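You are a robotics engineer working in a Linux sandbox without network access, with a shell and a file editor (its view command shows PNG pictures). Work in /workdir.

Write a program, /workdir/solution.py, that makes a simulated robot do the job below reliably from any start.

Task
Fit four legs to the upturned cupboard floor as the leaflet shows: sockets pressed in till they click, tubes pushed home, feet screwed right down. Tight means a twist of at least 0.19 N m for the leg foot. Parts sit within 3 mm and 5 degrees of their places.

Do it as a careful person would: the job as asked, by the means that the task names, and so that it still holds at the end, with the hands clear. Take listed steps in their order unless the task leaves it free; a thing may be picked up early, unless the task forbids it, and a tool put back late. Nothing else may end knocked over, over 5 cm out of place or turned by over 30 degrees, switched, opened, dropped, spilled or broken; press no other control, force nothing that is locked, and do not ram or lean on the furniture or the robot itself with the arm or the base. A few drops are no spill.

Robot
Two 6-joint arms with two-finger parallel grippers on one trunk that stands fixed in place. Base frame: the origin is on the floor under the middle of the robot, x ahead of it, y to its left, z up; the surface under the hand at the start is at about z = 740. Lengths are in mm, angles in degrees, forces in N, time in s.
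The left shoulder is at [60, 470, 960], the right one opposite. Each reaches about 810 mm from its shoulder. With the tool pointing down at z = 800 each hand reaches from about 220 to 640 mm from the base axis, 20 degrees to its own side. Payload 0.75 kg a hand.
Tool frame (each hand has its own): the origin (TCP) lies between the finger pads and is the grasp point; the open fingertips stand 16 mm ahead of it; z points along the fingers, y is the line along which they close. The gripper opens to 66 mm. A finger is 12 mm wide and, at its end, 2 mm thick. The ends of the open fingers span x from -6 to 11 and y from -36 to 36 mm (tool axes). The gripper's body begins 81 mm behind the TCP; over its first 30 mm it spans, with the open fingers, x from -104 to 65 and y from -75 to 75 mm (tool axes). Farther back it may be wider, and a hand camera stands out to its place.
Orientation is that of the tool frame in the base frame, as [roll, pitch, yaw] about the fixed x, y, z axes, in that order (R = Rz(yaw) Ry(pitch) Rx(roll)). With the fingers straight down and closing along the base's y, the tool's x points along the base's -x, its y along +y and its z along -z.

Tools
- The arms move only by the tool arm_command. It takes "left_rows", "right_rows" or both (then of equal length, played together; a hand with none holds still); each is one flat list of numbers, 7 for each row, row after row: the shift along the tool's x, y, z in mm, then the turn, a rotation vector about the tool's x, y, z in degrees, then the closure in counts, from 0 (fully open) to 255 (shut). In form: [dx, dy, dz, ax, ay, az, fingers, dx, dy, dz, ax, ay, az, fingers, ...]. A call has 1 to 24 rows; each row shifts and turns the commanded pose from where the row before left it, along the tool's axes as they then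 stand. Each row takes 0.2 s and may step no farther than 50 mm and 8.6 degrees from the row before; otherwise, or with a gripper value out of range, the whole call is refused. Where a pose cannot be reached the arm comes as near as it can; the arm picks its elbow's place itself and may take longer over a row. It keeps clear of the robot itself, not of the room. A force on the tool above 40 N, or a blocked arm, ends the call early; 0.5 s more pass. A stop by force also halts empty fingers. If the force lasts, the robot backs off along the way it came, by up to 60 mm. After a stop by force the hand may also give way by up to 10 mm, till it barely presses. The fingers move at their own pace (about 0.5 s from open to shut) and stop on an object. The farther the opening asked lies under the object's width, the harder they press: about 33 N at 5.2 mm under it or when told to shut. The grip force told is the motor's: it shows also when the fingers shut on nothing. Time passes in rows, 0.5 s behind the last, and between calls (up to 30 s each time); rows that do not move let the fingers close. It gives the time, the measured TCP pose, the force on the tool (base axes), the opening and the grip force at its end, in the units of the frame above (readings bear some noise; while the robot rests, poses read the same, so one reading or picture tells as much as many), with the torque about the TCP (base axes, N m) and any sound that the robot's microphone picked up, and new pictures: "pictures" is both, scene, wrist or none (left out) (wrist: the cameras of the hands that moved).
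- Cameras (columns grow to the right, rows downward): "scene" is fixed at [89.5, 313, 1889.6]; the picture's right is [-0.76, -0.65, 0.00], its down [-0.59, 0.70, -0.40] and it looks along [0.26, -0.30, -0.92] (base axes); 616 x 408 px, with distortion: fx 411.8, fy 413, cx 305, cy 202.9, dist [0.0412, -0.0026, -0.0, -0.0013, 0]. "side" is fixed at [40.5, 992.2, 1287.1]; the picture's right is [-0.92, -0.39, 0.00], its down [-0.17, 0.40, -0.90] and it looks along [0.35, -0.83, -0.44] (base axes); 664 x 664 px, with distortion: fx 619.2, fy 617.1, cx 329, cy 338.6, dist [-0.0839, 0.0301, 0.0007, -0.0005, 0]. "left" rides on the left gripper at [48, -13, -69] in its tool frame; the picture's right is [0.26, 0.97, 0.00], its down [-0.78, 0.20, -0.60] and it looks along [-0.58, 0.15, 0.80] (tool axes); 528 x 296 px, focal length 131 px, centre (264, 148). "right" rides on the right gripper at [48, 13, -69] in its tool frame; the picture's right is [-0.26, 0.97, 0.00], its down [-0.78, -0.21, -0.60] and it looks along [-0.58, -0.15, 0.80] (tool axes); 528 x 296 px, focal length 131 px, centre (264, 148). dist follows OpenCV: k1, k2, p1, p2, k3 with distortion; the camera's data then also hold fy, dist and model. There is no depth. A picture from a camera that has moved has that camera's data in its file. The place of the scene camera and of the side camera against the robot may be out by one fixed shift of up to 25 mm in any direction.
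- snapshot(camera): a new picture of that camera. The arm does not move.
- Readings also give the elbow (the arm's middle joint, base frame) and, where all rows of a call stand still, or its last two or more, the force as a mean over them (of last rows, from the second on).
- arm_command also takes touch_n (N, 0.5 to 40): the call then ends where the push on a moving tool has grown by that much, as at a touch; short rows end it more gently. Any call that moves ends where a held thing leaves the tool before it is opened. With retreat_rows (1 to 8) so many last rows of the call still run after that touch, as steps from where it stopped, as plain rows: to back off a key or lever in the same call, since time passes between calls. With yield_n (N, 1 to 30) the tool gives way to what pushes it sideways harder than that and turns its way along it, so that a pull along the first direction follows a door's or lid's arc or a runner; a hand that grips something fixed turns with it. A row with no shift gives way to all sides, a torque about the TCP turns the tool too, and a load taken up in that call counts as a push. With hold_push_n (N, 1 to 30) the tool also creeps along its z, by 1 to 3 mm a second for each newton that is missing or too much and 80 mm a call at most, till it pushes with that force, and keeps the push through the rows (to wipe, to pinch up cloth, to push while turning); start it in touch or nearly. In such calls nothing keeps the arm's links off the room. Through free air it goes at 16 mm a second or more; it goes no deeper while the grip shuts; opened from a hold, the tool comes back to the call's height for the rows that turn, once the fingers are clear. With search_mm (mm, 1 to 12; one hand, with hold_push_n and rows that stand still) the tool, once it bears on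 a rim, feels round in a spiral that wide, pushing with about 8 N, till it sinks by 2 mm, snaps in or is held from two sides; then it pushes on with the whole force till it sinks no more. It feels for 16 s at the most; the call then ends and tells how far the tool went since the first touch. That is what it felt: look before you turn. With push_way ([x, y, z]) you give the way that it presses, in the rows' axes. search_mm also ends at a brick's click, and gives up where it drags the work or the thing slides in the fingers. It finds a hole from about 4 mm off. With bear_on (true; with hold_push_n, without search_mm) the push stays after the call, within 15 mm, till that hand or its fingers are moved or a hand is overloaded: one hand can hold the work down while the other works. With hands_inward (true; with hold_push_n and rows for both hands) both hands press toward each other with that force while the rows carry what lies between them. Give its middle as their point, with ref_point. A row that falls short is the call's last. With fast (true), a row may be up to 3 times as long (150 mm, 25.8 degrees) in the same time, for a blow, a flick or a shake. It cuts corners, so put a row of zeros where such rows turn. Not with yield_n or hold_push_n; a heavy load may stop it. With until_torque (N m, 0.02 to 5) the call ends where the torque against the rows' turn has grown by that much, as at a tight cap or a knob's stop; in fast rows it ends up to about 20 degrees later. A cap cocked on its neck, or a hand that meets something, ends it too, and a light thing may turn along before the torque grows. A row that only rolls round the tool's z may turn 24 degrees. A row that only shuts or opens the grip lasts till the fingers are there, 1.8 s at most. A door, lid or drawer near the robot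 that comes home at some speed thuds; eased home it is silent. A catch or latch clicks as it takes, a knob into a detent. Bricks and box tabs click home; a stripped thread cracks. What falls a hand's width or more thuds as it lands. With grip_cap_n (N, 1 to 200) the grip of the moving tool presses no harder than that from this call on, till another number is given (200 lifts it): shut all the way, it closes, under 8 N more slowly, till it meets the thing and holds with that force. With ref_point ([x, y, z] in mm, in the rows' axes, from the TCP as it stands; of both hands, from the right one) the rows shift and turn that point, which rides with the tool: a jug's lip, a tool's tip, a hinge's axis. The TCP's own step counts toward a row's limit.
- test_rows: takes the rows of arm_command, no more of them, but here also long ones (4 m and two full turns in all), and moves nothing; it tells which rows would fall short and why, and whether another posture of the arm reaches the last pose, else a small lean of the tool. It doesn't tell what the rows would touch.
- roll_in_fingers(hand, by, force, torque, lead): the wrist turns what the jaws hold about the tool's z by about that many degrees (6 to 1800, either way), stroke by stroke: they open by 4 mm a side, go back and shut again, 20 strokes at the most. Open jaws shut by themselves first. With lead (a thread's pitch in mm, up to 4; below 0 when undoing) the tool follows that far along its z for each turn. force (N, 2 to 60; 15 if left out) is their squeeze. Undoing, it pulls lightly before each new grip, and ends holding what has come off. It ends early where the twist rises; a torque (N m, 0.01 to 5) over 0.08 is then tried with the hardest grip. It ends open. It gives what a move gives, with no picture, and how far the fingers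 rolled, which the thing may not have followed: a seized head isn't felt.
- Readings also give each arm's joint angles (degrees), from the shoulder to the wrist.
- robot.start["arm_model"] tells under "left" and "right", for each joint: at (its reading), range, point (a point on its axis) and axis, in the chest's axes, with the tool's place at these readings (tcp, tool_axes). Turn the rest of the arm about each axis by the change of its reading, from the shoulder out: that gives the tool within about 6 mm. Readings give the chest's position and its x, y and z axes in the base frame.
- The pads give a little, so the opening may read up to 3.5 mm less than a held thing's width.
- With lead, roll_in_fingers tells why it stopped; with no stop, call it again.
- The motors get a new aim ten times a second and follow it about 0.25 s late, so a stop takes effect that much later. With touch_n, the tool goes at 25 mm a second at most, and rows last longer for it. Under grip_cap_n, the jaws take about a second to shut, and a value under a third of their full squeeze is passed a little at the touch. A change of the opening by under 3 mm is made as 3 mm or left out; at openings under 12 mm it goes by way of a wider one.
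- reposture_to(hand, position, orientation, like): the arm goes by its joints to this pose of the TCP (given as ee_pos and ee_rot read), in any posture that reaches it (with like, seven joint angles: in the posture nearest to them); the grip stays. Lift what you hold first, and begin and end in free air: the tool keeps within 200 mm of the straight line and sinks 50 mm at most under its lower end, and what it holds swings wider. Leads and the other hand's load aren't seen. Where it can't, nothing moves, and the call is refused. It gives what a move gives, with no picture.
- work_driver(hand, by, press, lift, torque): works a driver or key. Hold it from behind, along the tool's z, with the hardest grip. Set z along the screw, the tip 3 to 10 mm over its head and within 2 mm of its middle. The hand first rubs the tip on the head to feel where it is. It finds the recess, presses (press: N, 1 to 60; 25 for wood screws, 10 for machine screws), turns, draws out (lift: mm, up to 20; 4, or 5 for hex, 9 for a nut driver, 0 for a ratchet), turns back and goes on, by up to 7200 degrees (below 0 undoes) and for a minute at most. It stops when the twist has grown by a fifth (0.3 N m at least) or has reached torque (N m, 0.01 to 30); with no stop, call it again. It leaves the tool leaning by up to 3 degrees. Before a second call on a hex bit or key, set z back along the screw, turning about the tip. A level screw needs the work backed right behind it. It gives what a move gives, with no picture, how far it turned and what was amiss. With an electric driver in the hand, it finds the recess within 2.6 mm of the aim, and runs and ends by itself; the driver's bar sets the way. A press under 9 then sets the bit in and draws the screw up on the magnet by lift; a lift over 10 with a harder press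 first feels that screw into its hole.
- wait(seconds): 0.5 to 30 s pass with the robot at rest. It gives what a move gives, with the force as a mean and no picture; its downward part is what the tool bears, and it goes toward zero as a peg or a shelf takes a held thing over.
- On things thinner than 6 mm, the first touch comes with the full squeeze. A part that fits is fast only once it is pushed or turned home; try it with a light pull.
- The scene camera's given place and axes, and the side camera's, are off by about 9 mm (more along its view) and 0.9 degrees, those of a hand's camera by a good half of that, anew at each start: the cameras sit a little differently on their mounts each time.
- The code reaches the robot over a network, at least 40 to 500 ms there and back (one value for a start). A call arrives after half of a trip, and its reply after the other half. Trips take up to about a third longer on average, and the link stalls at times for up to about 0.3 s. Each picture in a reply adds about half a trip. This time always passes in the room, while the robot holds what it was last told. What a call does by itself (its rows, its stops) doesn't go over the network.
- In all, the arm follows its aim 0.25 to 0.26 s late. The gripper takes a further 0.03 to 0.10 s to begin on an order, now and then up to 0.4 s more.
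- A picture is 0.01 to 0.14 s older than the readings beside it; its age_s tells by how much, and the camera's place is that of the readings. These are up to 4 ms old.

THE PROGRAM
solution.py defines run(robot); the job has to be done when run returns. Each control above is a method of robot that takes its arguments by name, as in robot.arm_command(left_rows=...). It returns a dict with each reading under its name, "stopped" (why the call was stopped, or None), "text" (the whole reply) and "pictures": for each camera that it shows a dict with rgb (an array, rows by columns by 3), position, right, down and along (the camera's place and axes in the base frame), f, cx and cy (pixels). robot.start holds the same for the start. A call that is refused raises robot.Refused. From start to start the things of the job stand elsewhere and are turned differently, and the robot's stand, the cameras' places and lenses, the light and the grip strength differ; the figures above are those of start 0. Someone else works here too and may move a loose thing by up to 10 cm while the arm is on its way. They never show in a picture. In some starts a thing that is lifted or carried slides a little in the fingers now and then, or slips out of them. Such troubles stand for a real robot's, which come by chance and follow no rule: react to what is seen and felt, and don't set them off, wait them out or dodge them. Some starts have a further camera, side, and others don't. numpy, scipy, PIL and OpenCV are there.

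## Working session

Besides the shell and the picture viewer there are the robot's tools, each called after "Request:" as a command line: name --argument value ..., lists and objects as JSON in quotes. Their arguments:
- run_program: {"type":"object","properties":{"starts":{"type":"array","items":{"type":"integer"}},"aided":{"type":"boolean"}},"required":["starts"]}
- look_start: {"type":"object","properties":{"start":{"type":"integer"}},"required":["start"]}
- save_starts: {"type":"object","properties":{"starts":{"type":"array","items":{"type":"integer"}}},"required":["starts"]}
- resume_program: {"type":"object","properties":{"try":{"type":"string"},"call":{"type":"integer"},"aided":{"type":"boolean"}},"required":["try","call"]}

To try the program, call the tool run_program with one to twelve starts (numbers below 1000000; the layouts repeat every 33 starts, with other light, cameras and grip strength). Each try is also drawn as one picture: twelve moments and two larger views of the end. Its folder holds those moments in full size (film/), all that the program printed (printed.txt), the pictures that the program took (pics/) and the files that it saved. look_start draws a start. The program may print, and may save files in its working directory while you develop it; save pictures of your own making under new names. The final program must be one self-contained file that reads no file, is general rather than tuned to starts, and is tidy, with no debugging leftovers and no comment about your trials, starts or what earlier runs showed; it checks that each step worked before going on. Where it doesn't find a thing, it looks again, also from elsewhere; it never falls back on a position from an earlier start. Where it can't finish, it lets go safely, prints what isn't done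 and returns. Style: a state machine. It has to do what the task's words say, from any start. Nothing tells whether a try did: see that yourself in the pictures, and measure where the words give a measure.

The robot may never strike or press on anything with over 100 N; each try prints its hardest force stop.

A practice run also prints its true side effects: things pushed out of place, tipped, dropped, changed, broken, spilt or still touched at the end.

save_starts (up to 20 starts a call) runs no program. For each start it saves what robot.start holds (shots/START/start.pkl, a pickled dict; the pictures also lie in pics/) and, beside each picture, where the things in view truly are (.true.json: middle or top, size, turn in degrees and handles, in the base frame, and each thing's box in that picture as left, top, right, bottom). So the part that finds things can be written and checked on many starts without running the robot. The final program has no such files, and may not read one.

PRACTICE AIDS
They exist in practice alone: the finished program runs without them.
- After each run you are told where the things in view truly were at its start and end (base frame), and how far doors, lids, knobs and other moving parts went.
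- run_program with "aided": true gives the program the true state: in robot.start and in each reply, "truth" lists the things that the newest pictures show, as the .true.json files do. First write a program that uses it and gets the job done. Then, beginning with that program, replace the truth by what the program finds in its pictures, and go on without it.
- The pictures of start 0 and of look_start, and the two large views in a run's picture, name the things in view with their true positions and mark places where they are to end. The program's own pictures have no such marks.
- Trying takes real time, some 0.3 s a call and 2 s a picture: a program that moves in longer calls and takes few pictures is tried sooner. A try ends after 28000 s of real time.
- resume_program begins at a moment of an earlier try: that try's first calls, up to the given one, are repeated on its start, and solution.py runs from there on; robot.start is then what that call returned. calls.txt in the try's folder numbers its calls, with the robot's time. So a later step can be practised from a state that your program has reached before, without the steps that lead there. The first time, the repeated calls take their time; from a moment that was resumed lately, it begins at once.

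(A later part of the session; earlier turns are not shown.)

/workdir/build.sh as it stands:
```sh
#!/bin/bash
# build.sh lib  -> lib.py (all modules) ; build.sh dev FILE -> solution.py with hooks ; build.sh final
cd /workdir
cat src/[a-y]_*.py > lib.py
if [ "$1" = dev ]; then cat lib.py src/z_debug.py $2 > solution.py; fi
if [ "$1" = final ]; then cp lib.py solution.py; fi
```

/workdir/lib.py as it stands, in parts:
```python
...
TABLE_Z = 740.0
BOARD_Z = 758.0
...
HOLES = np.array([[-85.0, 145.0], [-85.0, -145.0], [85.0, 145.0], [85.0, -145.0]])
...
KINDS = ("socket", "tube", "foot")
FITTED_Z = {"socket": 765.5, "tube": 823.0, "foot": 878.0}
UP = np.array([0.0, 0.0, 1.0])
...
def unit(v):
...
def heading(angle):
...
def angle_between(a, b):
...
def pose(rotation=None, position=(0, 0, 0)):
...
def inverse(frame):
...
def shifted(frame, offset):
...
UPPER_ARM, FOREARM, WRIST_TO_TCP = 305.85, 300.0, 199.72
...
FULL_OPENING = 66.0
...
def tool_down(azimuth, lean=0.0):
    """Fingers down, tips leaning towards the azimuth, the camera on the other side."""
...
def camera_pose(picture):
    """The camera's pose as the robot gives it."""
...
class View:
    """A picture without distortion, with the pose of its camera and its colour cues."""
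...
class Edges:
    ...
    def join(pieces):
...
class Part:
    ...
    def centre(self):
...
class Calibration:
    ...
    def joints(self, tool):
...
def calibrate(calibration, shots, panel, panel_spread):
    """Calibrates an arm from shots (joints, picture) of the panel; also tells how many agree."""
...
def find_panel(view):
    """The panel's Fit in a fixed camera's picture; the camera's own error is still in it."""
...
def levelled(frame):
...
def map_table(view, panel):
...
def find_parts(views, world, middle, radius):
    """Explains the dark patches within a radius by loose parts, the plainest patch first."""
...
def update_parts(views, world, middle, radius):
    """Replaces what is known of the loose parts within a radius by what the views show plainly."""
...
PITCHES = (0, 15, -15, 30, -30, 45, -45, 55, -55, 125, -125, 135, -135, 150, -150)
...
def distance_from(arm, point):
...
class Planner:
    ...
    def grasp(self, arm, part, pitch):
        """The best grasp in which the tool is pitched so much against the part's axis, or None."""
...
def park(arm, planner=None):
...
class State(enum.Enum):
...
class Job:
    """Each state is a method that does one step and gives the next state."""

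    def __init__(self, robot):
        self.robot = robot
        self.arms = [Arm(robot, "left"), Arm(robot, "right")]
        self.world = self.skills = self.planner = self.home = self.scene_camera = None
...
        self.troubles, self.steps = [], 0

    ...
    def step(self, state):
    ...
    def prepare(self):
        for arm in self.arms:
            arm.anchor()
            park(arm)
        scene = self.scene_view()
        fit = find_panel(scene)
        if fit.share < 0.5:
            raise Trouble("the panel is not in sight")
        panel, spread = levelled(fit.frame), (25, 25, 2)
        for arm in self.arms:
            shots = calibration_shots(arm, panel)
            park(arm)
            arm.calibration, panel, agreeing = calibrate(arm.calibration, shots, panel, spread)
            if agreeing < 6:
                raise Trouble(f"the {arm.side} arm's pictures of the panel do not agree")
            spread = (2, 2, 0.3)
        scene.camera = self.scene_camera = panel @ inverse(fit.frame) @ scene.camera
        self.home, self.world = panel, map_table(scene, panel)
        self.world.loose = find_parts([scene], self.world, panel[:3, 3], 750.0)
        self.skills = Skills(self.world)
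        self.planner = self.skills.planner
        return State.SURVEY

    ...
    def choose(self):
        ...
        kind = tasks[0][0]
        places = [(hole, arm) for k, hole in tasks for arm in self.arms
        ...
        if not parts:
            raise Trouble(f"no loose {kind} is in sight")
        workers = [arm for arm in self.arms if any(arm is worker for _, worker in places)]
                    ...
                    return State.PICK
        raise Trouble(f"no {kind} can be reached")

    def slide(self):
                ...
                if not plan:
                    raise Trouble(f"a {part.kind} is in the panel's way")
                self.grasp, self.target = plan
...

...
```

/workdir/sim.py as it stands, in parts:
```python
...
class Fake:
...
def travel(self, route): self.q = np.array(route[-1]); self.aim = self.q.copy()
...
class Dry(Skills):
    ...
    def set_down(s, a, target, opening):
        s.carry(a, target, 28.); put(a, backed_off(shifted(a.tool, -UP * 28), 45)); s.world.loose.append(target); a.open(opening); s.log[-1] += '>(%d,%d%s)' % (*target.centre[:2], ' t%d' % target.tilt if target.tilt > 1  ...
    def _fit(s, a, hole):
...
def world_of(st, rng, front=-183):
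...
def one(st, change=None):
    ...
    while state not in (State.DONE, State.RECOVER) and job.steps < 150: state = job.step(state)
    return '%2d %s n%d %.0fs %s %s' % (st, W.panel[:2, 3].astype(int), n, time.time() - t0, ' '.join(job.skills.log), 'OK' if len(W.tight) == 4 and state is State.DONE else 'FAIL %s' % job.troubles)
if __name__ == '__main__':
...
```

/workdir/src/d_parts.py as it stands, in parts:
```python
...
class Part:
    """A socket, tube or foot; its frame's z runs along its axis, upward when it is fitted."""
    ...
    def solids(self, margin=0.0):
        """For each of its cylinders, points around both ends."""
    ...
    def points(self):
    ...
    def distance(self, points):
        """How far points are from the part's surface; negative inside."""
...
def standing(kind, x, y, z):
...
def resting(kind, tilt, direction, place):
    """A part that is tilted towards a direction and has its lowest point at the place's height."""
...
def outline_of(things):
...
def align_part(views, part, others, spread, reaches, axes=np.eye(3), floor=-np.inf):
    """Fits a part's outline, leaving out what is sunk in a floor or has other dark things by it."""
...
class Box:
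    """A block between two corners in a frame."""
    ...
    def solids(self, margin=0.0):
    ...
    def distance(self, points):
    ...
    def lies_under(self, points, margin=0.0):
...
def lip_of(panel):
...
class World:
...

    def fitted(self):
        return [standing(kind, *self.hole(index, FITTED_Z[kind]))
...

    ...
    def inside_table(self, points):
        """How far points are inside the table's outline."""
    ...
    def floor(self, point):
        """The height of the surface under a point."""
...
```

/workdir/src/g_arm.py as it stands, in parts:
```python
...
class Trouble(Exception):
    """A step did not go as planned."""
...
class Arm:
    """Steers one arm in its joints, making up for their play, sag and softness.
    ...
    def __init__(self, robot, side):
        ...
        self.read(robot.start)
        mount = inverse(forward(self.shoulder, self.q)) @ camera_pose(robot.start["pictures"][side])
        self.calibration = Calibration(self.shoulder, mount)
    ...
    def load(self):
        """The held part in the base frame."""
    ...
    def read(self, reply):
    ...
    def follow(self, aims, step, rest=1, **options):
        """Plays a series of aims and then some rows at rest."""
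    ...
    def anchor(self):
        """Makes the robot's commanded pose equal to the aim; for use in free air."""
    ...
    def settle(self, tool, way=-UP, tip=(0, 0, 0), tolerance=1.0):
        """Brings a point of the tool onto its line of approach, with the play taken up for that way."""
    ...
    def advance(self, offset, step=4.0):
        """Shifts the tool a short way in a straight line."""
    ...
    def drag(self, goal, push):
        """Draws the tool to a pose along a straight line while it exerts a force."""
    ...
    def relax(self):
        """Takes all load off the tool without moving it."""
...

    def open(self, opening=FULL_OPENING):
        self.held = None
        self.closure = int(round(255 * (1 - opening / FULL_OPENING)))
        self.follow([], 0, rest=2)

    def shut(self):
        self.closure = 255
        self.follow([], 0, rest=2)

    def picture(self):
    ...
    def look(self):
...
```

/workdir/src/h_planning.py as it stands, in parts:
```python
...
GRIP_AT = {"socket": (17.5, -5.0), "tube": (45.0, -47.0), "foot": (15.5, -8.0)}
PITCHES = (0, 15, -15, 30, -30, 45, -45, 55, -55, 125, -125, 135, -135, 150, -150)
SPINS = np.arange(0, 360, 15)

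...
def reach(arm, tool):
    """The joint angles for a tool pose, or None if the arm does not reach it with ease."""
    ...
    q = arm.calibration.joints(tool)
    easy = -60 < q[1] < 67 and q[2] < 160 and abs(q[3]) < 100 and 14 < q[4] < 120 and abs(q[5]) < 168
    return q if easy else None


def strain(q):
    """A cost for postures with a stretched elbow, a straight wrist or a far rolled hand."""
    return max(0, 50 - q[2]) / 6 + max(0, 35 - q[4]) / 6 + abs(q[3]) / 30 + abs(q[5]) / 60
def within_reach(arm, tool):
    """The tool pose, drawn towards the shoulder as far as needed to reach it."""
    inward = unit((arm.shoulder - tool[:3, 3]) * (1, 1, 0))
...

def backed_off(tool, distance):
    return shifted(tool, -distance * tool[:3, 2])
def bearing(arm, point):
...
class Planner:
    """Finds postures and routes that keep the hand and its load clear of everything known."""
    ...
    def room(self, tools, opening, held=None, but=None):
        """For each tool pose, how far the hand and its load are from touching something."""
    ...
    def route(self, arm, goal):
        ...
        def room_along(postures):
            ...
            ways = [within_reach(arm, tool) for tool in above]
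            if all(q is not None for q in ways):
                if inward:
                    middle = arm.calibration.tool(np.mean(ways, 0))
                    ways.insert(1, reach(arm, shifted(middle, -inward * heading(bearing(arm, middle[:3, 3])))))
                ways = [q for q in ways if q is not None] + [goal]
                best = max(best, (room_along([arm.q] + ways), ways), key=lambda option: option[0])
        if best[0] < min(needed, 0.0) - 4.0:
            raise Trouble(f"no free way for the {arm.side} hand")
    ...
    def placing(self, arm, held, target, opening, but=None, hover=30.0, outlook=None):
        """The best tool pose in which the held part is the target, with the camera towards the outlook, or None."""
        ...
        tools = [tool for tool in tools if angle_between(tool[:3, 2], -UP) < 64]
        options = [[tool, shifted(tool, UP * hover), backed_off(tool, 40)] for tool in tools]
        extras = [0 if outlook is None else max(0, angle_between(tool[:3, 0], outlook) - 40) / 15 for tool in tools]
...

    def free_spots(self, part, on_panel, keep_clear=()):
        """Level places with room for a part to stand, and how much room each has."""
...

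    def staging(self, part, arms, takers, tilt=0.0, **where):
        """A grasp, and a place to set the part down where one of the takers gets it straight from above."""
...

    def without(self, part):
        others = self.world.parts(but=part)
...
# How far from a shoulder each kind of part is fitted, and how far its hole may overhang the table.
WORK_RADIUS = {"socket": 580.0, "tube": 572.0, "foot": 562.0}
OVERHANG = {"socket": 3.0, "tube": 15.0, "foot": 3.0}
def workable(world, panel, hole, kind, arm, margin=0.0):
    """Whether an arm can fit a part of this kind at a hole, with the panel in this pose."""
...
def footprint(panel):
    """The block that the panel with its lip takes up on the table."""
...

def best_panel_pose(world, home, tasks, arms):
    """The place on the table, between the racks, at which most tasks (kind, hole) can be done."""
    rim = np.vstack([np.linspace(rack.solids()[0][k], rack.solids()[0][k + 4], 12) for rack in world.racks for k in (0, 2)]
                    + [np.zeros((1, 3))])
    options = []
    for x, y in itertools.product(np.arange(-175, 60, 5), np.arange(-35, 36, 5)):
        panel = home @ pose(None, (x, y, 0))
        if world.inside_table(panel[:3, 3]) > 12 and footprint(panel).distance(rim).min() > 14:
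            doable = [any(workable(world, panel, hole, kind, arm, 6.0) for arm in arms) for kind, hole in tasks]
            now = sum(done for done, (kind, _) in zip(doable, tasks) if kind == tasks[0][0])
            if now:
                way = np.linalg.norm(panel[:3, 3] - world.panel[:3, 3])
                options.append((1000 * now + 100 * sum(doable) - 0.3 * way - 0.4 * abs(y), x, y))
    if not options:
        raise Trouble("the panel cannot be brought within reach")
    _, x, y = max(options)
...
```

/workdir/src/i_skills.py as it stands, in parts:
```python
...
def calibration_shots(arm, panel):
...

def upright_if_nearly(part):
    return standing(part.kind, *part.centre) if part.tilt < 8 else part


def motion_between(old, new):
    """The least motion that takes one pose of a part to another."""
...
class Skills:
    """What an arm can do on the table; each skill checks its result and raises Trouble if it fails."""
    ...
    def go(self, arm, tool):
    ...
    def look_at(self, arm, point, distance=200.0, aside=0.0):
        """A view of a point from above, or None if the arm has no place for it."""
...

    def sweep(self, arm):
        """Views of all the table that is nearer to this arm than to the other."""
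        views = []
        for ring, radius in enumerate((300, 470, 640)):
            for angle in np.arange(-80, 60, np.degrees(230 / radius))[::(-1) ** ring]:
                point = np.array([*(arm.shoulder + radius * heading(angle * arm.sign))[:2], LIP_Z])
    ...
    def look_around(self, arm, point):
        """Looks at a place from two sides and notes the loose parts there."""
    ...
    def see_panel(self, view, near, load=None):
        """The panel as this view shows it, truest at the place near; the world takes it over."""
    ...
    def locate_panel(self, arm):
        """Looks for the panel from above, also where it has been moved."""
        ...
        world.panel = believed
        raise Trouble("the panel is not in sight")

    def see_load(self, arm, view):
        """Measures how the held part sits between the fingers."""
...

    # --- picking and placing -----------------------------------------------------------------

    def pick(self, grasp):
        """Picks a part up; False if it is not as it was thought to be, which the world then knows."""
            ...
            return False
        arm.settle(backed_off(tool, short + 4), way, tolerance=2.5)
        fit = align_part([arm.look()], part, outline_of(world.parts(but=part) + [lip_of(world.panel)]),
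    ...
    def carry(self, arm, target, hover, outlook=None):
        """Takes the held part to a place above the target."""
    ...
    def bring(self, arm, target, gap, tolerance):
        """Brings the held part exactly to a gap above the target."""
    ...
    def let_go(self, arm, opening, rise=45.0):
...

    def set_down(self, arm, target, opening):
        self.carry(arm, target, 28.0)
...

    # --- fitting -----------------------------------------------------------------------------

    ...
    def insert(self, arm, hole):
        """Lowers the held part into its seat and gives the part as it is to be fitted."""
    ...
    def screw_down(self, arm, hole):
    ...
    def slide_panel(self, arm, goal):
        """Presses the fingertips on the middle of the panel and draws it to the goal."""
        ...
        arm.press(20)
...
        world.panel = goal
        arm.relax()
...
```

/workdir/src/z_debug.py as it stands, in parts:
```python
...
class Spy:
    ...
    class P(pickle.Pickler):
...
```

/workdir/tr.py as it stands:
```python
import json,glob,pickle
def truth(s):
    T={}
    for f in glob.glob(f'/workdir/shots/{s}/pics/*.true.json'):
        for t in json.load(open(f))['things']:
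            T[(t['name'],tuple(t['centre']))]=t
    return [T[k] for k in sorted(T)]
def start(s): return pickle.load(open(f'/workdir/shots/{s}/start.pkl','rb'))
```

```bash
cd /workdir && cat > s2.py <<'EOF'
from sim import *
def dbg(st):
    rng = np.random.default_rng(st); job = Job(Fake(st)); W = job.world = world_of(st, rng); job.home = W.panel; job.skills = Dry(W); job.skills.log = []; job.skills.home = W.panel; job.planner = job.skills.planner
    for a in job.arms: park(a)
    state = State.CHOOSE
    while state not in (State.DONE, State.RECOVER) and job.steps < 150: state = job.step(state)
    print(st, job.troubles, W.legs)
    for p in W.loose:
        print(p.kind, p.centre.round(), round(p.tilt), [round(distance_from(a,p.centre)) for a in job.arms], [(a.side[0],pitch) for a in job.arms for pitch in PITCHES if job.planner.grasp(a,p,pitch)])
for st in map(int,sys.argv[1:]): dbg(st)
EOF
python3 s2.py 13 24; python3 - <<'EOF'
from tr import *
import numpy as np
for st in range(33):
    o=[]
    for t in truth(st):
        if 'panel' in t['name']: continue
        d=min(np.hypot(t['centre'][0]-60,t['centre'][1]-s*470) for s in (1,-1))
        if d>670: o.append('%s%d%s'%(t['name'].split()[-1][0],d,'t' if t['tilt']>10 else ''))
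    if o: print(st,o,end='; ')
print(start(0)['arm_model']['left']['range'])
EOF
```

```text
13 [Trouble('no foot can be reached')] [['socket', 'tube'], ['socket', 'tube', 'foot'], ['socket', 'tube', 'foot'], ['socket', 'tube', 'foot']]
foot [765. 308. 760.] 0 [723, 1050] []
24 [Trouble('no socket can be reached')] [['socket'], ['socket'], [], ['socket']]
foot [ 387. -525.  760.] 0 [1047, 332] [('r', 0), ('r', 15), ('r', -15), ('r', 30), ('r', -30), ('r', 45), ('r', -45), ('r', 55)]
foot [453. 384. 760.] 0 [402, 940] [('l', 0), ('l', 15), ('l', -15), ('l', 30), ('l', -30), ('l', 45), ('l', -45), ('l', 55)]
foot [ 495. -462.  760.] 0 [1029, 435] [('r', 0), ('r', 15), ('r', -15), ('r', 30), ('r', -30), ('r', 45)]
foot [547. 356. 760.] 0 [500, 959] [('l', 0), ('l', 15), ('l', -15), ('l', 30), ('l', -30), ('l', 45), ('l', -45), ('l', 55)]
socket [739. 209. 760.] 0 [728, 960] []
tube [ 449. -285.  800.] 0 [849, 431] [('r', 0), ('r', 15), ('r', -15), ('r', 30), ('r', -30), ('r', 45), ('r', -45), ('r', 55), ('r', -55)]
tube [ 513. -330.  800.] 0 [919, 474] [('r', 0), ('r', 15), ('r', -15), ('r', 30), ('r', -30), ('r', 45), ('r', -45), ('r', 55), ('r', -55)]
tube [ 625. -454.  800.] 0 [1083, 565] [('r', 0), ('r', 15), ('r', -15), ('r', 30), ('r', -30), ('r', 45), ('r', -45), ('r', 55), ('r', -55)]
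tube [ 500. -580.  800.] 0 [1139, 454] [('r', 0), ('r', 15), ('r', -15), ('r', 30), ('r', -30), ('r', 45), ('r', -45), ('r', 55), ('r', -55)]
0 ['s708', 't676']; 1 ['l824', 't692']; 2 ['f678', 't680']; 3 ['t712']; 7 ['l834']; 8 ['s685']; 9 ['s680', 't707']; 10 ['t681']; 13 ['f723', 't682']; 14 ['t684']; 15 ['f670']; 17 ['t691']; 18 ['l795']; 19 ['t710']; 20 ['l816']; 23 ['f715']; 24 ['l789', 's727']; 27 ['f687', 's709']; 30 ['t685']; 31 ['s677']; 32 ['t676']; [[-175.0, 175.0], [-104.0, 70.0], [0.0, 0.0], [2.0, 178.0], [-175.0, 175.0], [-105.0, 126.0], [-175.0, 175.0]]
```

```bash
cd /workdir && python3 - <<'EOF'
p='src/h_planning.py'; s=open(p).read()
s=s.replace("PITCHES = (0, 15, -15, 30, -30, 45, -45, 55, -55, 125, -125, 135, -135, 150, -150)","PITCHES = (0, 15, -15, 30, -30, 38, 45, -45, 50, 55, -55, 125, -125, 135, -135, 150, -150)")
s=s.replace("-60 < q[1] < 67","-60 < q[1] < 68.5")
a=s.index('    def staging('); b=s.index('    def without(')
s=s[:a]+'''    def grasps(self, part, arms, pitches=PITCHES):
        return [grasp for arm in arms for pitch in pitches if (grasp := self.grasp(arm, part, pitch))]

    def places_for(self, grasp, spots, rooms, taker, lean, tilt):
        """Some spots, each with its cost, that both the grasping arm and a taker with a lean can reach."""
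        own_lean = abs(abs(grasp.pitch) - tilt)
        spans = [distance_from(arm, spots) - WRIST_TO_TCP * np.sin(np.radians(angle))
                 for arm, angle in ((grasp.arm, own_lean), (taker, lean))]
        far, near = np.max(spans, 0), np.min(spans, 0)
        costs = (grasp.cost + np.linalg.norm(spots - grasp.part.centre, axis=1) / 150 + np.maximum(0, 90 - rooms) / 12
                 + np.maximum(0, far - 520) / 15 + np.maximum(0, 330 - near) / 20)
        chosen = []
        for k in np.argsort(costs):
            if far[k] < 574 and own_lean < 60 and all(np.linalg.norm(spots[k] - spot) > 25 for _, spot in chosen):
                chosen.append((costs[k], spots[k]))
            if len(chosen) == 8:
                break
        return chosen

    def staging(self, grasps, takers, lean=0, tilt=0, on_panel=True, keep_clear=()):
        """One of the grasps, and a place to set its part down where a taker gets it with so much lean."""
        if not grasps:
            return None
        part = grasps[0].part
        spots, rooms = self.free_spots(part, on_panel, keep_clear)
        options = [(cost, grasp, taker, spot) for grasp in grasps for taker in takers
                   for cost, spot in self.places_for(grasp, spots, rooms, taker, lean, tilt)]
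        for _, grasp, taker, spot in sorted(options, key=lambda option: option[0]):
            for turn in (180, 135, -135, 90, -90, 0) if tilt else (0,):
                target = resting(part.kind, tilt, bearing(grasp.arm, spot) + turn, spot)
                if (self.placing(grasp.arm, grasp.held, target, grasp.opening, but=part) is not None
                        and self.without(part).grasps(target, [taker], (45, -45, 55, -55) if tilt else (lean,))):
                    return grasp, target
        return None

    def bringing(self, parts, workers, arms):
        """A grasp and a place that bring one of the parts nearer to being fitted by a worker."""
        options = [self.grasps(part, arms) for part in parts]
        for grasps in options:
            if plan := self.staging(grasps, workers):
                return plan
        for grasps in options:
            reachers = {grasp.arm for grasp in grasps}
            leans = () if reachers & set(workers) else (30, 45)
            for lean in leans:
                if plan := self.staging(grasps, workers, lean):
                    return plan
            if all(grasp.pitch for grasp in grasps) and (plan := self.staging(grasps, arms)):
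                return plan
        for part, grasps in zip(parts, options):
            if part.tilt > 100 and (plan := self.staging(grasps, arms, tilt=LYING[part.kind])):
                return plan
        for part in parts:
            around = [Box(pose(None, part.centre), (-100, -100, -100), (100, 100, 100))]
            for other in sorted(self.without(part).world.loose, key=lambda p: np.linalg.norm(p.centre - part.centre)):
                if around[0].lies_under(other.centre, 25) and (plan := self.clearing(other, arms, keep_clear=around)):
                    return plan
        return None

    def clearing(self, part, arms, **where):
        """A grasp and a place that take a part out of the way."""
        grasps = self.grasps(upright_if_nearly(part), arms)
        return self.staging(grasps, arms, **where) or self.staging(grasps, arms, tilt=LYING[part.kind], **where)

'''+s[b:]
s=s.replace('''SPINS = np.arange''','''LYING = {"socket": 111, "tube": 90, "foot": 78}
SPINS = np.arange''')
s=s.replace('''def backed_off(''','''def upright_if_nearly(part):
    return standing(part.kind, *part.centre) if part.tilt < 8 else part


def backed_off(''')
s=s.replace('def free_spots(self, part, on_panel, keep_clear=()):','def free_spots(self, part, on_panel, keep_clear):')
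s=s.replace('"foot": 562.0}','"foot": 566.0}')
a=s.index('def best_panel_pose(')
s=s[:a]+'''def best_panel_pose(world, home, tasks, arms):
    """The place between the racks at which most tasks (kind, hole) can be done, those of the first kind foremost."""
    rim = np.vstack([np.linspace(*rack.solids()[0][[k, k + 4]], 12) for rack in world.racks for k in (0, 2)]
                    + [np.zeros((1, 3))])
    options = []
    for x, y in itertools.product(np.arange(-175, 60, 5), np.arange(-35, 36, 5)):
        panel = home @ pose(None, (x, y, 0))
        if world.inside_table(panel[:3, 3]) > 12 and footprint(panel).distance(rim).min() > 10:
            doable = [any(workable(world, panel, hole, kind, arm, 6.0) for arm in arms) for kind, hole in tasks]
            now = sum(done for done, (kind, _) in zip(doable, tasks) if kind == tasks[0][0])
            way = np.linalg.norm(panel[:3, 3] - world.panel[:3, 3])
            options.append((1000 * now + 100 * sum(doable) - 0.3 * way - 0.4 * abs(y), x, y))
    _, x, y = max(options, default=(0, 0, 0))
    return home @ pose(None, (x, y, 0))
'''
open(p,'w').write(s)

p='src/i_skills.py'; s=open(p).read()
s=s.replace('''def upright_if_nearly(part):
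    return standing(part.kind, *part.centre) if part.tilt < 8 else part


''','')
a=s.index('    def pick(self'); b=s.index('        arm.settle(backed_off(tool, short + 4)')
s=s[:a]+'''    def approach(self, grasp):
        """Goes to a part and looks; gives it, or None if it is not as thought, which the world then knows."""
        arm, world, planned = grasp.arm, self.world, grasp.part
        arm.open(grasp.opening)
        self.go(arm, backed_off(grasp.tool, 55))
        if not world.on_seat(planned):
            update_parts([arm.look()], world, planned.centre, 70.0)
        for part in world.loose:
            if (part.kind == planned.kind and np.linalg.norm(part.centre - planned.centre) < 12
                    and angle_between(upright_if_nearly(part).axis, planned.axis) < 12):
                return part
        self.look_around(arm, planned.centre)
        return None

    def pick(self, grasp):
        """Picks a part up; False if the grasp has to be planned anew."""
        arm, world, part = grasp.arm, self.world, self.approach(grasp)
        if part is None:
            return False
        tool = motion_between(grasp.part, upright_if_nearly(part)) @ grasp.tool
        way, short = tool[:3, 2], 26.0 if abs(grasp.pitch) > 20 else 23.0
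        if self.planner.room([tool, backed_off(tool, short)], grasp.opening, but=part).min() < -1.5:
            return False
'''+s[b:]
s=s.replace('''    # --- fitting ----''','''    def get_clear(self, arm):
        """Takes the load off a hand, lets go of what it does not properly hold, and backs it off."""
        held, arm.held = arm.held, None
        arm.relax()
        arm.rest()
        if held and arm.grips:
            arm.held = held
        else:
            arm.open(min(FULL_OPENING, arm.opening + 16))
        arm.travel([within_reach(arm, shifted(arm.tool, UP * 40) if arm.held else backed_off(arm.tool, 45))])
        arm.anchor()

    # --- fitting ----''')
s=s.replace('''    # --- picking and placing''','''    def see_seat(self, arm, hole, kind):
        """Notes a part that has fallen into the seat for which it was meant."""
        world = self.world
        view = self.look_at(arm, world.hole(hole, FITTED_Z[kind]), 110.0, 15)
        if view is None or self.see_panel(view, world.hole(hole)) is None:
            return
        others = outline_of(world.parts() + [lip_of(world.panel)])
        fits = [align_part([view], standing(kind, *world.hole(hole, FITTED_Z[kind] + height)), others,
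                           (2, 2, 2, 2, 2, 4), (4, 3, 2, 2), floor=BOARD_Z) for height in (0, 6, 12)]
        fit = max(fits, key=lambda f: f.share)
        part = Part(kind, fit.frame)
        if fit.found > 15 and fit.share > 0.7 and world.on_seat(part):
            world.loose.append(part)

    # --- picking and placing''')
s=s.replace('''        arm.drag(goal @ inverse(before) @ arm.tool, -UP * 18 + unit(goal[:3, 3] - before[:3, 3]) * 12)
''','''        end = goal @ inverse(before) @ arm.tool
        arm.drag(end, -UP * 18 + unit(goal[:3, 3] - before[:3, 3]) * 10)
        for _ in range(3):
            miss = (end - arm.tool)[:3, 3] * (1, 1, 0)
            if np.linalg.norm(miss) > 2.5:
                arm.advance(miss)
''')
open(p,'w').write(s)

p='src/g_arm.py'; s=open(p).read()
s=s.replace('''        self.follow([], 0, rest=2)

    def shut(self):
        self.closure = 255
        self.follow([], 0, rest=2)
''','''        self.rest()

    def shut(self):
        self.closure = 255
        self.rest()
''').replace('''    def open(self''','''    def rest(self):
        self.follow([], 0, rest=2)

    def open(self''')
open(p,'w').write(s)

p='src/h_planning.py'; s=open(p).read()
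s=s.replace('''    """The tool pose, drawn towards the shoulder as far as needed to reach it."""''','''    """The joint angles for the tool pose, drawn towards the shoulder as far as needed."""''')
s=s.replace('''            return q
    return None


def upright''','''            return q
    return arm.calibration.joints(tool)


def upright''')
s=s.replace('''            if all(q is not None for q in ways):
                if inward:
                    middle = arm.calibration.tool(np.mean(ways, 0))
                    ways.insert(1, reach(arm, shifted(middle, -inward * heading(bearing(arm, middle[:3, 3])))))
                ways = [q for q in ways if q is not None] + [goal]
                best = max(best, (room_along([arm.q] + ways), ways), key=lambda option: option[0])
''','''            if inward:
                middle = arm.calibration.tool(np.mean(ways, 0))
                ways.insert(1, within_reach(arm, shifted(middle, -inward * heading(bearing(arm, middle[:3, 3])))))
            if all(reach(arm, arm.calibration.tool(q)) is not None for q in ways):
                best = max(best, (room_along([arm.q, *ways, goal]), [*ways, goal]), key=lambda option: option[0])
''')
open(p,'w').write(s)

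p='src/d_parts.py'; s=open(p).read()
s=s.replace('''    def fitted(self):''','''    def on_seat(self, part):
        """Whether a loose part stands in or on a seat."""
        return part.tilt < 15 and any(np.linalg.norm((part.centre - self.hole(k))[:2]) < 7 for k in range(len(HOLES)))

    def missing(self):
        """How many parts are not accounted for."""
        counts = collections.Counter(part.kind for part in self.parts())
        return sum(max(0, len(HOLES) - counts[kind]) for kind in KINDS)

    def tasks(self):
        """What is still to be done, as (kind, hole), in the order of the leaflet."""
        return [(kind, hole) for kind in KINDS for hole, leg in enumerate(self.legs)
                if kind not in leg or (kind == "foot" and hole not in self.tight)]

    def fitted(self):''')
open(p,'w').write(s)
EOF
cat > src/j_job.py <<'EOF'


# ---------------------------------------------------------------------------------------------
# The state machine
# ---------------------------------------------------------------------------------------------

MOST_STEPS = 260
MOST_TROUBLES = 24


class State(enum.Enum):
    PREPARE = enum.auto()
    SURVEY = enum.auto()
    CHOOSE = enum.auto()
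    SLIDE = enum.auto()
    PICK = enum.auto()
    SET_DOWN = enum.auto()
    FIT = enum.auto()
    SCREW = enum.auto()
    RECOVER = enum.auto()
    FINISH = enum.auto()
    DONE = enum.auto()


class Job:
    """Each state is a method that does one step and gives the next state."""

    def __init__(self, robot):
        self.robot = robot
        self.arms = [Arm(robot, "left"), Arm(robot, "right")]
        self.arm = self.arms[0]
        self.world = self.skills = self.planner = self.home = None
        self.grasp = self.hole = self.target = self.panel_goal = None
        self.troubles, self.steps, self.surveys = [], 0, 0

    def run(self, state=State.PREPARE):
        while state is not State.DONE:
            state = self.step(state)

    def step(self, state):
        self.steps += 1
        if self.steps > MOST_STEPS or len(self.troubles) > MOST_TROUBLES:
            state = State.FINISH
        try:
            return getattr(self, state.name.lower())()
        except (Trouble, self.robot.Refused) as trouble:
            self.troubles.append(trouble)
            return State.RECOVER

    def take_over(self, arm):
        """Parks the arm that worked last, if the other one is to work now."""
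        if arm is not self.arm:
            park(self.arm, self.planner)
            self.arm = arm

    def prepare(self):
        """Finds the panel, calibrates both arms on it and maps the table."""
        for arm in self.arms:
            arm.anchor()
            park(arm)
        picture = self.robot.snapshot(camera="scene")["pictures"]["scene"]
        scene = View(picture, camera_pose(picture))
        fit = find_panel(scene)
        if fit.share < 0.5:
            raise Trouble("the panel is not in sight")
        panel, spread = levelled(fit.frame), (25, 25, 2)
        for arm in self.arms:
            shots = calibration_shots(arm, panel)
            park(arm)
            arm.calibration, panel, agreeing = calibrate(arm.calibration, shots, panel, spread)
            if agreeing < 6:
                raise Trouble(f"the {arm.side} arm's pictures of the panel do not agree")
            spread = (2, 2, 0.3)
        scene.camera = panel @ inverse(fit.frame) @ scene.camera
        self.home, self.world = panel, map_table(scene, panel)
        self.world.loose = find_parts([scene], self.world, panel[:3, 3], 750.0)
        self.skills = Skills(self.world)
        self.planner = self.skills.planner
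        return State.SURVEY

    def survey(self):
        """Looks over the whole table with both hands."""
        views = []
        for arm in sorted(self.arms, key=lambda a: a is not self.arm):
            self.take_over(arm)
            views += self.skills.sweep(arm, self.surveys)
        self.surveys += 1
        self.world.loose = find_parts(views, self.world, self.world.panel[:3, 3], 750.0)
        return State.CHOOSE

    def places(self, panel):
        """The holes that are next in turn, each with an arm that reaches it on a panel in this pose."""
        tasks = self.world.tasks()
        return [(hole, arm) for kind, hole in tasks for arm in self.arms
                if kind == tasks[0][0] and workable(self.world, panel, hole, kind, arm)]

    def choose(self):
        """Decides on the next step."""
        world, tasks = self.world, self.world.tasks()
        if not tasks:
            self.panel_goal = self.home
            return State.SLIDE if np.linalg.norm((world.panel - self.home)[:3, 3]) > 15 else State.FINISH
        kind, places = tasks[0][0], self.places(world.panel)
        for hole, arm in places:
            if kind in world.legs[hole]:
                self.take_over(arm)
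                self.hole = hole
                return State.SCREW
        holes = {hole for k, hole in tasks if k == kind}
        if holes != {hole for hole, _ in places}:
            self.panel_goal = best_panel_pose(world, self.home, tasks, self.arms)
            then = {hole for hole, _ in self.places(self.panel_goal)}
            if then == holes or (then and not places):
                return State.SLIDE
        if not places:
            raise Trouble("the panel cannot be brought within reach")
        parts = [upright_if_nearly(part) for part in world.loose if part.kind == kind]
        if not parts:
            raise Trouble(f"no loose {kind} is in sight")
        workers = [arm for arm in self.arms if any(arm is worker for _, worker in places)]
        direct = [(grasp.cost + np.linalg.norm(part.centre - world.hole(hole)) / 200, grasp, hole)
                  for part in parts for grasp in self.planner.grasps(part, workers, [0])
                  for hole, arm in places if arm is grasp.arm]
        if direct:
            _, self.grasp, self.hole = min(direct, key=lambda option: option[0])
            self.target = None
            return State.PICK
        parts.sort(key=lambda part: min(distance_from(arm, part.centre) for arm in self.arms))
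        return self.move_part(self.planner.bringing(parts, workers, self.arms), f"no {kind} can be reached")

    def move_part(self, plan, complaint):
        if plan is None:
            raise Trouble(complaint)
        self.grasp, self.target = plan
        return State.PICK

    def slide(self):
        """Clears the panel's way, part by part, and then slides the panel."""
        world, goal = self.world, self.panel_goal
        swept = [footprint(pose(goal[:3, :3], place)) for place in np.linspace(world.panel[:3, 3], goal[:3, 3], 6)]
        for part in world.loose:
            low = part.points() * (1, 1, 0) + UP * (TABLE_Z + 5)
            if min(box.distance(low).min() for box in swept[1:]) < 9:
                plan = self.planner.clearing(part, self.arms, on_panel=False, keep_clear=swept)
                return self.move_part(plan, f"a {part.kind} is in the panel's way")
        self.take_over(min(self.arms, key=lambda arm: max(distance_from(arm, p[:3, 3]) for p in (world.panel, goal))))
        self.skills.slide_panel(self.arm, goal)
        return State.CHOOSE

    def pick(self):
        self.take_over(self.grasp.arm)
        if not self.skills.pick(self.grasp):
            return State.SURVEY if self.world.missing() else State.CHOOSE
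        return State.FIT if self.target is None else State.SET_DOWN

    def set_down(self):
        self.skills.set_down(self.arm, self.target, self.grasp.opening)
        return State.CHOOSE

    def fit(self):
        skill = {"socket": self.skills.fit_socket, "tube": self.skills.fit_tube, "foot": self.skills.start_foot}
        skill[self.arm.held.kind](self.arm, self.hole)
        return State.CHOOSE

    def screw(self):
        self.skills.screw_down(self.arm, self.hole)
        return State.CHOOSE

    def recover(self):
        """Backs the hand off, finds the panel and the parts again, and puts down what the hand holds."""
        if self.world is None:
            return State.PREPARE
        arm, world, place = self.arm, self.world, self.arm.tool[:3, 3]
        self.skills.get_clear(arm)
        self.skills.locate_panel(arm)
        if arm.held:
            held = replace(self.grasp, part=arm.load, tool=arm.tool)
            plan = self.planner.staging([held], [arm]) or self.planner.staging([held], [arm], tilt=LYING[arm.held.kind])
            if plan is None:
                raise Trouble(f"there is no place for the {arm.held.kind}")
            self.target = plan[1]
            return State.SET_DOWN
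        if world.missing() and self.grasp and self.target is None and self.grasp.part.kind not in world.legs[self.hole]:
            self.skills.see_seat(arm, self.hole, self.grasp.part.kind)
        if not any(map(world.on_seat, world.loose)):
            self.skills.look_around(arm, place)
        return State.SURVEY if world.missing() else State.CHOOSE

    def finish(self):
        """Lets go, parks the arms and tells what is not done."""
        for arm in self.arms if self.world else ():
            with contextlib.suppress(Trouble, self.robot.Refused):
                if arm.held:
                    self.skills.lower_until_it_rests(arm, self.world.floor(arm.load.centre))
                    self.skills.let_go(arm, FULL_OPENING)
            with contextlib.suppress(Trouble, self.robot.Refused):
                park(arm, self.planner)
        tasks = self.world.tasks() if self.world else [(kind, hole) for kind in KINDS for hole in range(len(HOLES))]
        if tasks:
            print("Not done:", ", ".join(f"{kind} of leg {hole + 1}" for kind, hole in tasks))
            print("Last trouble:", self.troubles[-1] if self.troubles else "too many steps")
        return State.DONE


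def run(robot):
    Job(robot).run()
EOF
python3 - <<'EOF'
p='/workdir/src/i_skills.py'; s=open(p).read()
a=s.index('    def set_down('); b=s.index('    def get_clear(')
s=s[:a]+'''    def lower_until_it_rests(self, arm, floor):
        for _ in range(4):
            before = arm.load.points()[:, 2].min()
            way = max(before - floor, 0.0) + 4.5
            arm.advance(-UP * way, 3)
            if arm.load.points()[:, 2].min() > before - way + 2.5:
                return

    def set_down(self, arm, target, opening):
        self.carry(arm, target, 28.0)
        self.see_load(arm, arm.look())
        self.bring(arm, target, 10.0, 3.0)
        self.lower_until_it_rests(arm, self.world.floor(target.centre))
        self.world.loose.append(arm.load)
        self.let_go(arm, opening)

'''+s[b:]
s=s.replace('''    def sweep(self, arm):
        """Views of all the table that is nearer to this arm than to the other."""''','''    def sweep(self, arm, count):
        """Views of all the table that is nearer to this arm than to the other; each count has its own."""''')
s=s.replace("for angle in np.arange(-80, 60, np.degrees(230 / radius))[::(-1) ** ring]:","for angle in np.arange(-80 - 11 * (count % 3), 60, np.degrees(230 / radius))[::(-1) ** ring]:")
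open(p,'w').write(s)
p='/workdir/sim.py'; s=open(p).read()
s=s.replace("and job.steps < 150","and job.steps < 110").replace("W.panel[:2, 3].astype(int)","job.home[:2, 3].astype(int)").replace("s.log[-1] += '>(%d,%d%s)' % (*target.centre[:2], ' t%d' % target.tilt if target.tilt > 1 else '')","s.log[-1] += '>' + ('t' if target.tilt > 1 else '')")
open(p,'w').write(s)
EOF
./build.sh lib; export OMP_NUM_THREADS=1; time python3 sim.py 0 5 8 9 10 13 15 19 24 25 26 27 28 30
```

```text
 0 [460  70] n12 5s slideL[-90, 0] Ls2 Ls0 Ls> Rs3 Ls(38)> Rs1 Rt3 Rt1 Rt> Lt2 Rt(30)> Lt0 Lf2 Rf3 Lf0 Rf1 slideL[0, 0] OK
 5 [510  70] n12 4s slideL[-100, -35] Ls2 Ls0 Ls(15)> Rs3 Ls(45)> Rs1 Rt3 Rt1 Rt(15)> Lt2 Rt(30)> Lt0 Lf0 Rf1 Lf2 Rf FAIL [Trouble('no posture for placing the foot')]
 8 [460 -30] n12 9s Rt> Rt> slideR[-55, 0] Ls2 Ls0 Ls(30)> Rs1 Ls(30)> Rs3 Rt3 Rt1 Rt> Lt0 Rt(15)> Lt2 Rf1 Lf0 Rf(30)> Rf3 Lf(30)> Lf2 slideR[0, 0] OK
 9 [510  20] n12 5s slideL[-95, 0] Ls0 Ls2 Ls(-30)> Rs3 Ls(30)> Rs1 Rt1 Rt3 Rt(15)> Lt2 Rt(38)> Lt0 Lf0 Lf2 Rf3 Rf1 slideL[0, 0] OK
10 [460 170] n12 10s Ls2 Ls0 slideL[-100, 30] Ls1 Ls(30)> Ls3 Rt1 Lt(30)> Lt3 slideL[-100, 0] Rt(15)> Lt0 Rt(38)> Lt2 Lf2 Lf0 Rf1 slideL[-145, 0] Rf(38)> Lf3 slideL[0, 0] OK
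13 [460  70] n12 5s slideL[-90, 0] Ls2 Ls0 Ls(-15)> Rs3 Ls> Rs1 Rt1 Rt3 Rt> Lt2 Rt(38)> Lt0 Rf3 Lf2 Rf1 FAIL [Trouble('no foot can be reached')]
15 [410 170] n12 10s Ls0 slideL[-90, 5] Ls2 Ls3 Ls1 Rt1 Rt(-15)> Lt3 slideL[-55, 0] Rt(15)> Lt2 Rt(30)> Lt0 Lf2 Lf0 slideL[-90, 5] Rf1 Rf(30)> Lf(30)> Lf3 slideL[0, 0] OK
19 [460 120] n12 4s slideL[-100, -35] Ls2 Ls0 Ls1 Ls(15)> Rs3 Rt1 Rt3 Rt(15)> Lt2 Rt(38)> Lt0 Rf1 Lf2 Rf3 Lf0 slideL[0, 0] OK
24 [460 -30] n12 3s Rt> slideR[-55, 0] Ls2 Ls0 Ls> Rs1 FAIL [Trouble('no socket can be reached')]
25 [410  20] n12 4s Ls0 Ls2 Ls> Rs1 Ls(15)> Rs3!90 Rt1 Rt3 Rt> Lt0 Rt(45)> Lt2 Rf3 Rf1 Lf2 Lf0 OK
26 [510 170] n12 12s Ls2 Ls0 Ls1 Rt> slideL[-165, 25] Ls(30)> Ls3 Rt(-45)> Lt3 slideL[-100, 0] Rt1 Rt(15)> Lt0 Rt(30)> Lt2 Rf1 Lf2 Lf0 slideL[-165, 25] Rf(38)> Lf(38)> Lf3 slideL[0, 0] OK
27 [460  70] n12 7s Rt> slideL[-90, 0] Ls2 Ls0 Ls> Rs3 Ls(55)> Rs1 Rt3 Rt1 Rt> Lt2 Rt(30)> Lt0 Rf3 Lf2 Lf(15)> Lf0 Rf(30)> Rf1 slideL[0, 0] OK
28 [410  20] n12 4s Ls0 Ls2 Ls> Rs1 Ls> Rs3!119 Rt3 Rt1 Rt> Lt0 Rt(30)> Lt2 Rf3 Lf2 Rf1 Lf0 OK
30 [510  70] n12 5s Rt> slideL[-100, -35] Ls2 Ls0 Ls(-15)> Rs3 Ls(-15)> Rs1 Rt3 Rt1 Rt(-15)> Lt2 Rt(38)> Lt0 Rf FAIL [Trouble('no posture for placing the foot')]
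real	0m47.468s
user	1m27.665s
sys	0m0.487s
```

```bash
cd /workdir && sed -i 's/options = \[\[tool, shifted(tool, UP \* hover), backed_off(tool, 40)\] for tool in tools\]/options = [[tool, shifted(tool, UP * hover), backed_off(tool, hover)] for tool in tools]/' src/h_planning.py && ./build.sh lib && cat > s3.py <<'EOF'
from sim import *
for st,kind in ((13,'foot'),(24,'socket'),(23,'foot'),(27,'socket')):
    rng = np.random.default_rng(st); job = Job(Fake(st)); W = world_of(st, rng); P=Planner(W)
    p=max([p for p in W.loose if p.kind==kind],key=lambda p:min(distance_from(a,p.centre) for a in job.arms)); a=min(job.arms,key=lambda a:distance_from(a,p.centre))
    print(st,p.centre,p.tilt,W.leaflets[0].frame[:2,3],[r.frame[:2,3] for r in W.racks])
    for pitch in (38,45,50,55,60,-45):
        o=[]
        for spin in SPINS:
            t=p.frame@pose(tool_down(spin,pitch),UP*GRIP_AT[kind][0]); T=[t,backed_off(t,25),backed_off(t,55),shifted(t,UP*35)]
            q=a.calibration.joints(t); span=np.linalg.norm(t[:3,3]-t[:3,2]*WRIST_TO_TCP-a.shoulder)
            if span<605: o.append('%d:sp%d q2 %d q4 %d q5 %d q6 %d %s r%.0f'%(spin,span,q[1],q[3],q[4],q[5],''.join('x' if reach(a,x) is None else '.' for x in T),P.room(T,60,but=p).min()))
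        print('  ',pitch,' | '.join(o[:3]+o[-2:]))
EOF
python3 s3.py | cut -c1-260
```

```text
13 [765.  308.  760.5] 0.00011459665254114654 [703.24  70.  ] [array([469., 340.]), array([ 469., -225.])]
   38 0:sp604 q2 77 q4 12 q5 47 q6 -21 x..x r-8 | 345:sp601 q2 74 q4 -2 q5 42 q6 3 x..x r-8 | 0:sp604 q2 77 q4 12 q5 47 q6 -21 x..x r-8 | 345:sp601 q2 74 q4 -2 q5 42 q6 3 x..x r-8
   45 0:sp588 q2 69 q4 23 q5 29 q6 -31 x... r-6 | 15:sp603 q2 78 q4 33 q5 46 q6 -49 x..x r-9 | 330:sp591 q2 70 q4 -27 q5 33 q6 38 x... r-6 | 330:sp591 q2 70 q4 -27 q5 33 q6 38 x... r-6 | 345:sp583 q2 67 q4 -4 q5 25 q6 5 .... r-6
   50 0:sp577 q2 66 q4 35 q5 21 q6 -44 .... r-6 | 15:sp595 q2 73 q4 44 q5 38 q6 -62 x..x r-8 | 315:sp601 q2 77 q4 -44 q5 44 q6 62 x..x r-3 | 330:sp581 q2 68 q4 -40 q5 25 q6 51 .... r-6 | 345:sp573 q2 65 q4 -7 q5 15 q6 8 .xx. r-4
   55 0:sp569 q2 65 q4 57 q5 16 q6 -65 .... r-6 | 15:sp587 q2 71 q4 57 q5 34 q6 -75 x... r-8 | 315:sp595 q2 74 q4 -56 q5 39 q6 74 x..x r-4 | 330:sp573 q2 66 q4 -59 q5 20 q6 70 .... r-6 | 345:sp564 q2 64 q4 -19 q5 6 q6 20 xxxx r-4
   60 0:sp562 q2 65 q4 88 q5 14 q6 -96 .xx. r-6 | 15:sp582 q2 71 q4 72 q5 32 q6 -89 x... r-9 | 315:sp590 q2 73 q4 -68 q5 37 q6 86 x..x r-4 | 330:sp566 q2 66 q4 -82 q5 19 q6 94 ..x. r-6 | 345:sp556 q2 64 q4 -131 q5 3 q6 132 xxxx r-5
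   -45 150:sp591 q2 70 q4 -27 q5 33 q6 -141 x... r-14 | 165:sp583 q2 67 q4 -4 q5 25 q6 -174 xxxx r-14 | 180:sp588 q2 69 q4 23 q5 29 q6 148 x... r-14 | 180:sp588 q2 69 q4 23 q5 29 q6 148 x... r-14 | 195:sp603 q2 78 q4 33 q5 46 q6 130 x..x r-8
24 [739.  209.  760.5] 0.00011459665254114654 [676.51 -30.  ] [array([469., 240.]), array([ 469., -325.])]
   38 
   45 0:sp599 q2 74 q4 29 q5 39 q6 -42 x..x r-6 | 315:sp602 q2 76 q4 -30 q5 43 q6 44 x..x r-3 | 330:sp589 q2 69 q4 -16 q5 29 q6 22 x... r-6 | 330:sp589 q2 69 q4 -16 q5 29 q6 22 x... r-6 | 345:sp588 q2 69 q4 11 q5 27 q6 -15 x... r-5
   50 0:sp589 q2 70 q4 41 q5 31 q6 -54 x... r-6 | 315:sp593 q2 72 q4 -42 q5 34 q6 57 x... r-3 | 330:sp579 q2 67 q4 -26 q5 20 q6 32 .... r-7 | 330:sp579 q2 67 q4 -26 q5 20 q6 32 .... r-7 | 345:sp578 q2 66 q4 18 q5 18 q6 -22 ..x. r-4
   55 0:sp581 q2 69 q4 56 q5 26 q6 -70 x... r-6 | 315:sp585 q2 70 q4 -56 q5 29 q6 71 x... r-3 | 330:sp570 q2 66 q4 -47 q5 12 q6 52 xxx. r-6 | 330:sp570 q2 66 q4 -47 q5 12 q6 52 xxx. r-6 | 345:sp569 q2 65 q4 37 q5 10 q6 -41 xxxx r-3
   60 0:sp575 q2 68 q4 75 q5 24 q6 -88 x... r-6 | 15:sp602 q2 80 q4 61 q5 44 q6 -79 xx.x r-8 | 315:sp579 q2 70 q4 -72 q5 27 q6 87 x... r-3 | 330:sp563 q2 65 q4 -87 q5 10 q6 93 xxxx r-5 | 345:sp561 q2 65 q4 92 q5 6 q6 -96 xxxx r-5
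   -45 135:sp602 q2 76 q4 -30 q5 43 q6 -135 x..x r-3 | 150:sp589 q2 69 q4 -16 q5 29 q6 -157 x... r-12 | 165:sp588 q2 69 q4 11 q5 27 q6 164 x... r-12 | 165:sp588 q2 69 q4 11 q5 27 q6 164 x... r-12 | 180:sp599 q2 74 q4 29 q5 39 q6 137 x..x r-12
23 [ 735.  -234.   760.5] 0.00011459665254114654 [694.7  70. ] [array([469., 340.]), array([ 469., -225.])]
   38 0:sp601 q2 74 q4 -19 q5 46 q6 32 x..x r20 | 15:sp593 q2 69 q4 -5 q5 37 q6 8 x... r20 | 30:sp595 q2 70 q4 12 q5 40 q6 -19 x... r18 | 15:sp593 q2 69 q4 -5 q5 37 q6 8 x... r20 | 30:sp595 q2 70 q4 12 q5 40 q6 -19 x... r18
   45 0:sp585 q2 68 q4 -32 q5 32 q6 45 .... r13 | 15:sp576 q2 65 q4 -9 q5 22 q6 12 .... r11 | 30:sp578 q2 65 q4 22 q5 25 q6 -29 .... r9 | 30:sp578 q2 65 q4 22 q5 25 q6 -29 .... r9 | 45:sp592 q2 71 q4 36 q5 39 q6 -52 x... r9
   50 0:sp575 q2 66 q4 -45 q5 26 q6 59 .... r6 | 15:sp565 q2 63 q4 -17 q5 13 q6 20 xxx. r3 | 30:sp568 q2 64 q4 35 q5 17 q6 -43 .... r2 | 45:sp583 q2 68 q4 48 q5 33 q6 -65 x... r-7 | 345:sp597 q2 74 q4 -47 q5 44 q6 68 x..x r3
   55 0:sp567 q2 65 q4 -64 q5 22 q6 77 .... r3 | 15:sp556 q2 62 q4 -45 q5 6 q6 48 xxxx r-3 | 30:sp559 q2 63 q4 62 q5 12 q6 -70 xxx. r-11 | 60:sp604 q2 81 q4 53 q5 52 q6 -74 xx.x r-5 | 345:sp591 q2 73 q4 -58 q5 41 q6 79 x... r-3
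   60 0:sp561 q2 65 q4 -86 q5 21 q6 99 ..x. r-4 | 15:sp549 q2 62 q4 -128 q5 6 q6 131 xxxx r-12 | 30:sp552 q2 63 q4 101 q5 12 q6 -108 xxxx r-23 | 60:sp600 q2 79 q4 63 q5 49 q6 -84 xx.x r-14 | 345:sp586 q2 72 q4 -70 q5 39 q6 90 x... r-4
   -45 180:sp585 q2 68 q4 -32 q5 32 q6 -134 .... r-14 | 195:sp576 q2 65 q4 -9 q5 22 q6 -167 ...x r-19 | 210:sp578 q2 65 q4 22 q5 25 q6 150 .... r-17 | 210:sp578 q2 65 q4 22 q5 25 q6 150 .... r-17 | 225:sp592 q2 71 q4 36 q5 39 q6 127 x... r-18
27 [752.  314.  760.5] 0.00011459665254114654 [694.89  70.  ] [array([469., 340.]), array([ 469., -225.])]
   38 0:sp590 q2 68 q4 15 q5 38 q6 -24 .... r-8 | 15:sp603 q2 76 q4 25 q5 52 q6 -43 x..x r-8 | 330:sp593 q2 69 q4 -19 q5 41 q6 31 x... r-5 | 330:sp593 q2 69 q4 -19 q5 41 q6 31 x... r-5 | 345:sp587 q2 66 q4 -2 q5 35 q6 4 .... r-4
   45 0:sp573 q2 64 q4 26 q5 25 q6 -35 .... r-7 | 15:sp589 q2 69 q4 38 q5 39 q6 -57 x... r-7 | 315:sp596 q2 72 q4 -39 q5 45 q6 60 x... r1 | 330:sp577 q2 65 q4 -32 q5 29 q6 44 .... r-3 | 345:sp569 q2 63 q4 -5 q5 20 q6 7 .... r-4
   50 0:sp563 q2 62 q4 42 q5 18 q6 -51 .... r-7 | 15:sp580 q2 67 q4 50 q5 34 q6 -69 .... r-8 | 315:sp588 q2 70 q4 -50 q5 40 q6 70 x... r1 | 330:sp567 q2 63 q4 -47 q5 22 q6 59 .... r-2 | 345:sp559 q2 61 q4 -10 q5 11 q6 12 xxx. r-4
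   55 0:sp555 q2 62 q4 68 q5 14 q6 -77 .... r-7 | 15:sp573 q2 66 q4 64 q5 31 q6 -82 .... r-8 | 30:sp603 q2 79 q4 54 q5 53 q6 -77 xx.x r-9 | 330:sp559 q2 63 q4 -68 q5 19 q6 80 .... r-2 | 345:sp550 q2 61 q4 -39 q5 3 q6 41 xxxx r-4
   60 0:sp548 q2 62 q4 101 q5 14 q6 -110 xxx. r-7 | 15:sp568 q2 66 q4 78 q5 31 q6 -97 .... r-8 | 30:sp599 q2 78 q4 64 q5 51 q6 -87 xx.x r-10 | 330:sp552 q2 63 q4 -92 q5 19 q6 104 .xx. r-3 | 345:sp542 q2 61 q4 -153 q5 5 q6 155 xxxx r-5
   -45 135:sp596 q2 72 q4 -39 q5 45 q6 -119 x... r-9 | 150:sp577 q2 65 q4 -32 q5 29 q6 -135 .... r-12 | 165:sp569 q2 63 q4 -5 q5 20 q6 -172 xxxx r-12 | 180:sp573 q2 64 q4 26 q5 25 q6 144 .... r-12 | 195:sp589 q2 69 q4 38 q5 39 q6 122 x... r-7
```

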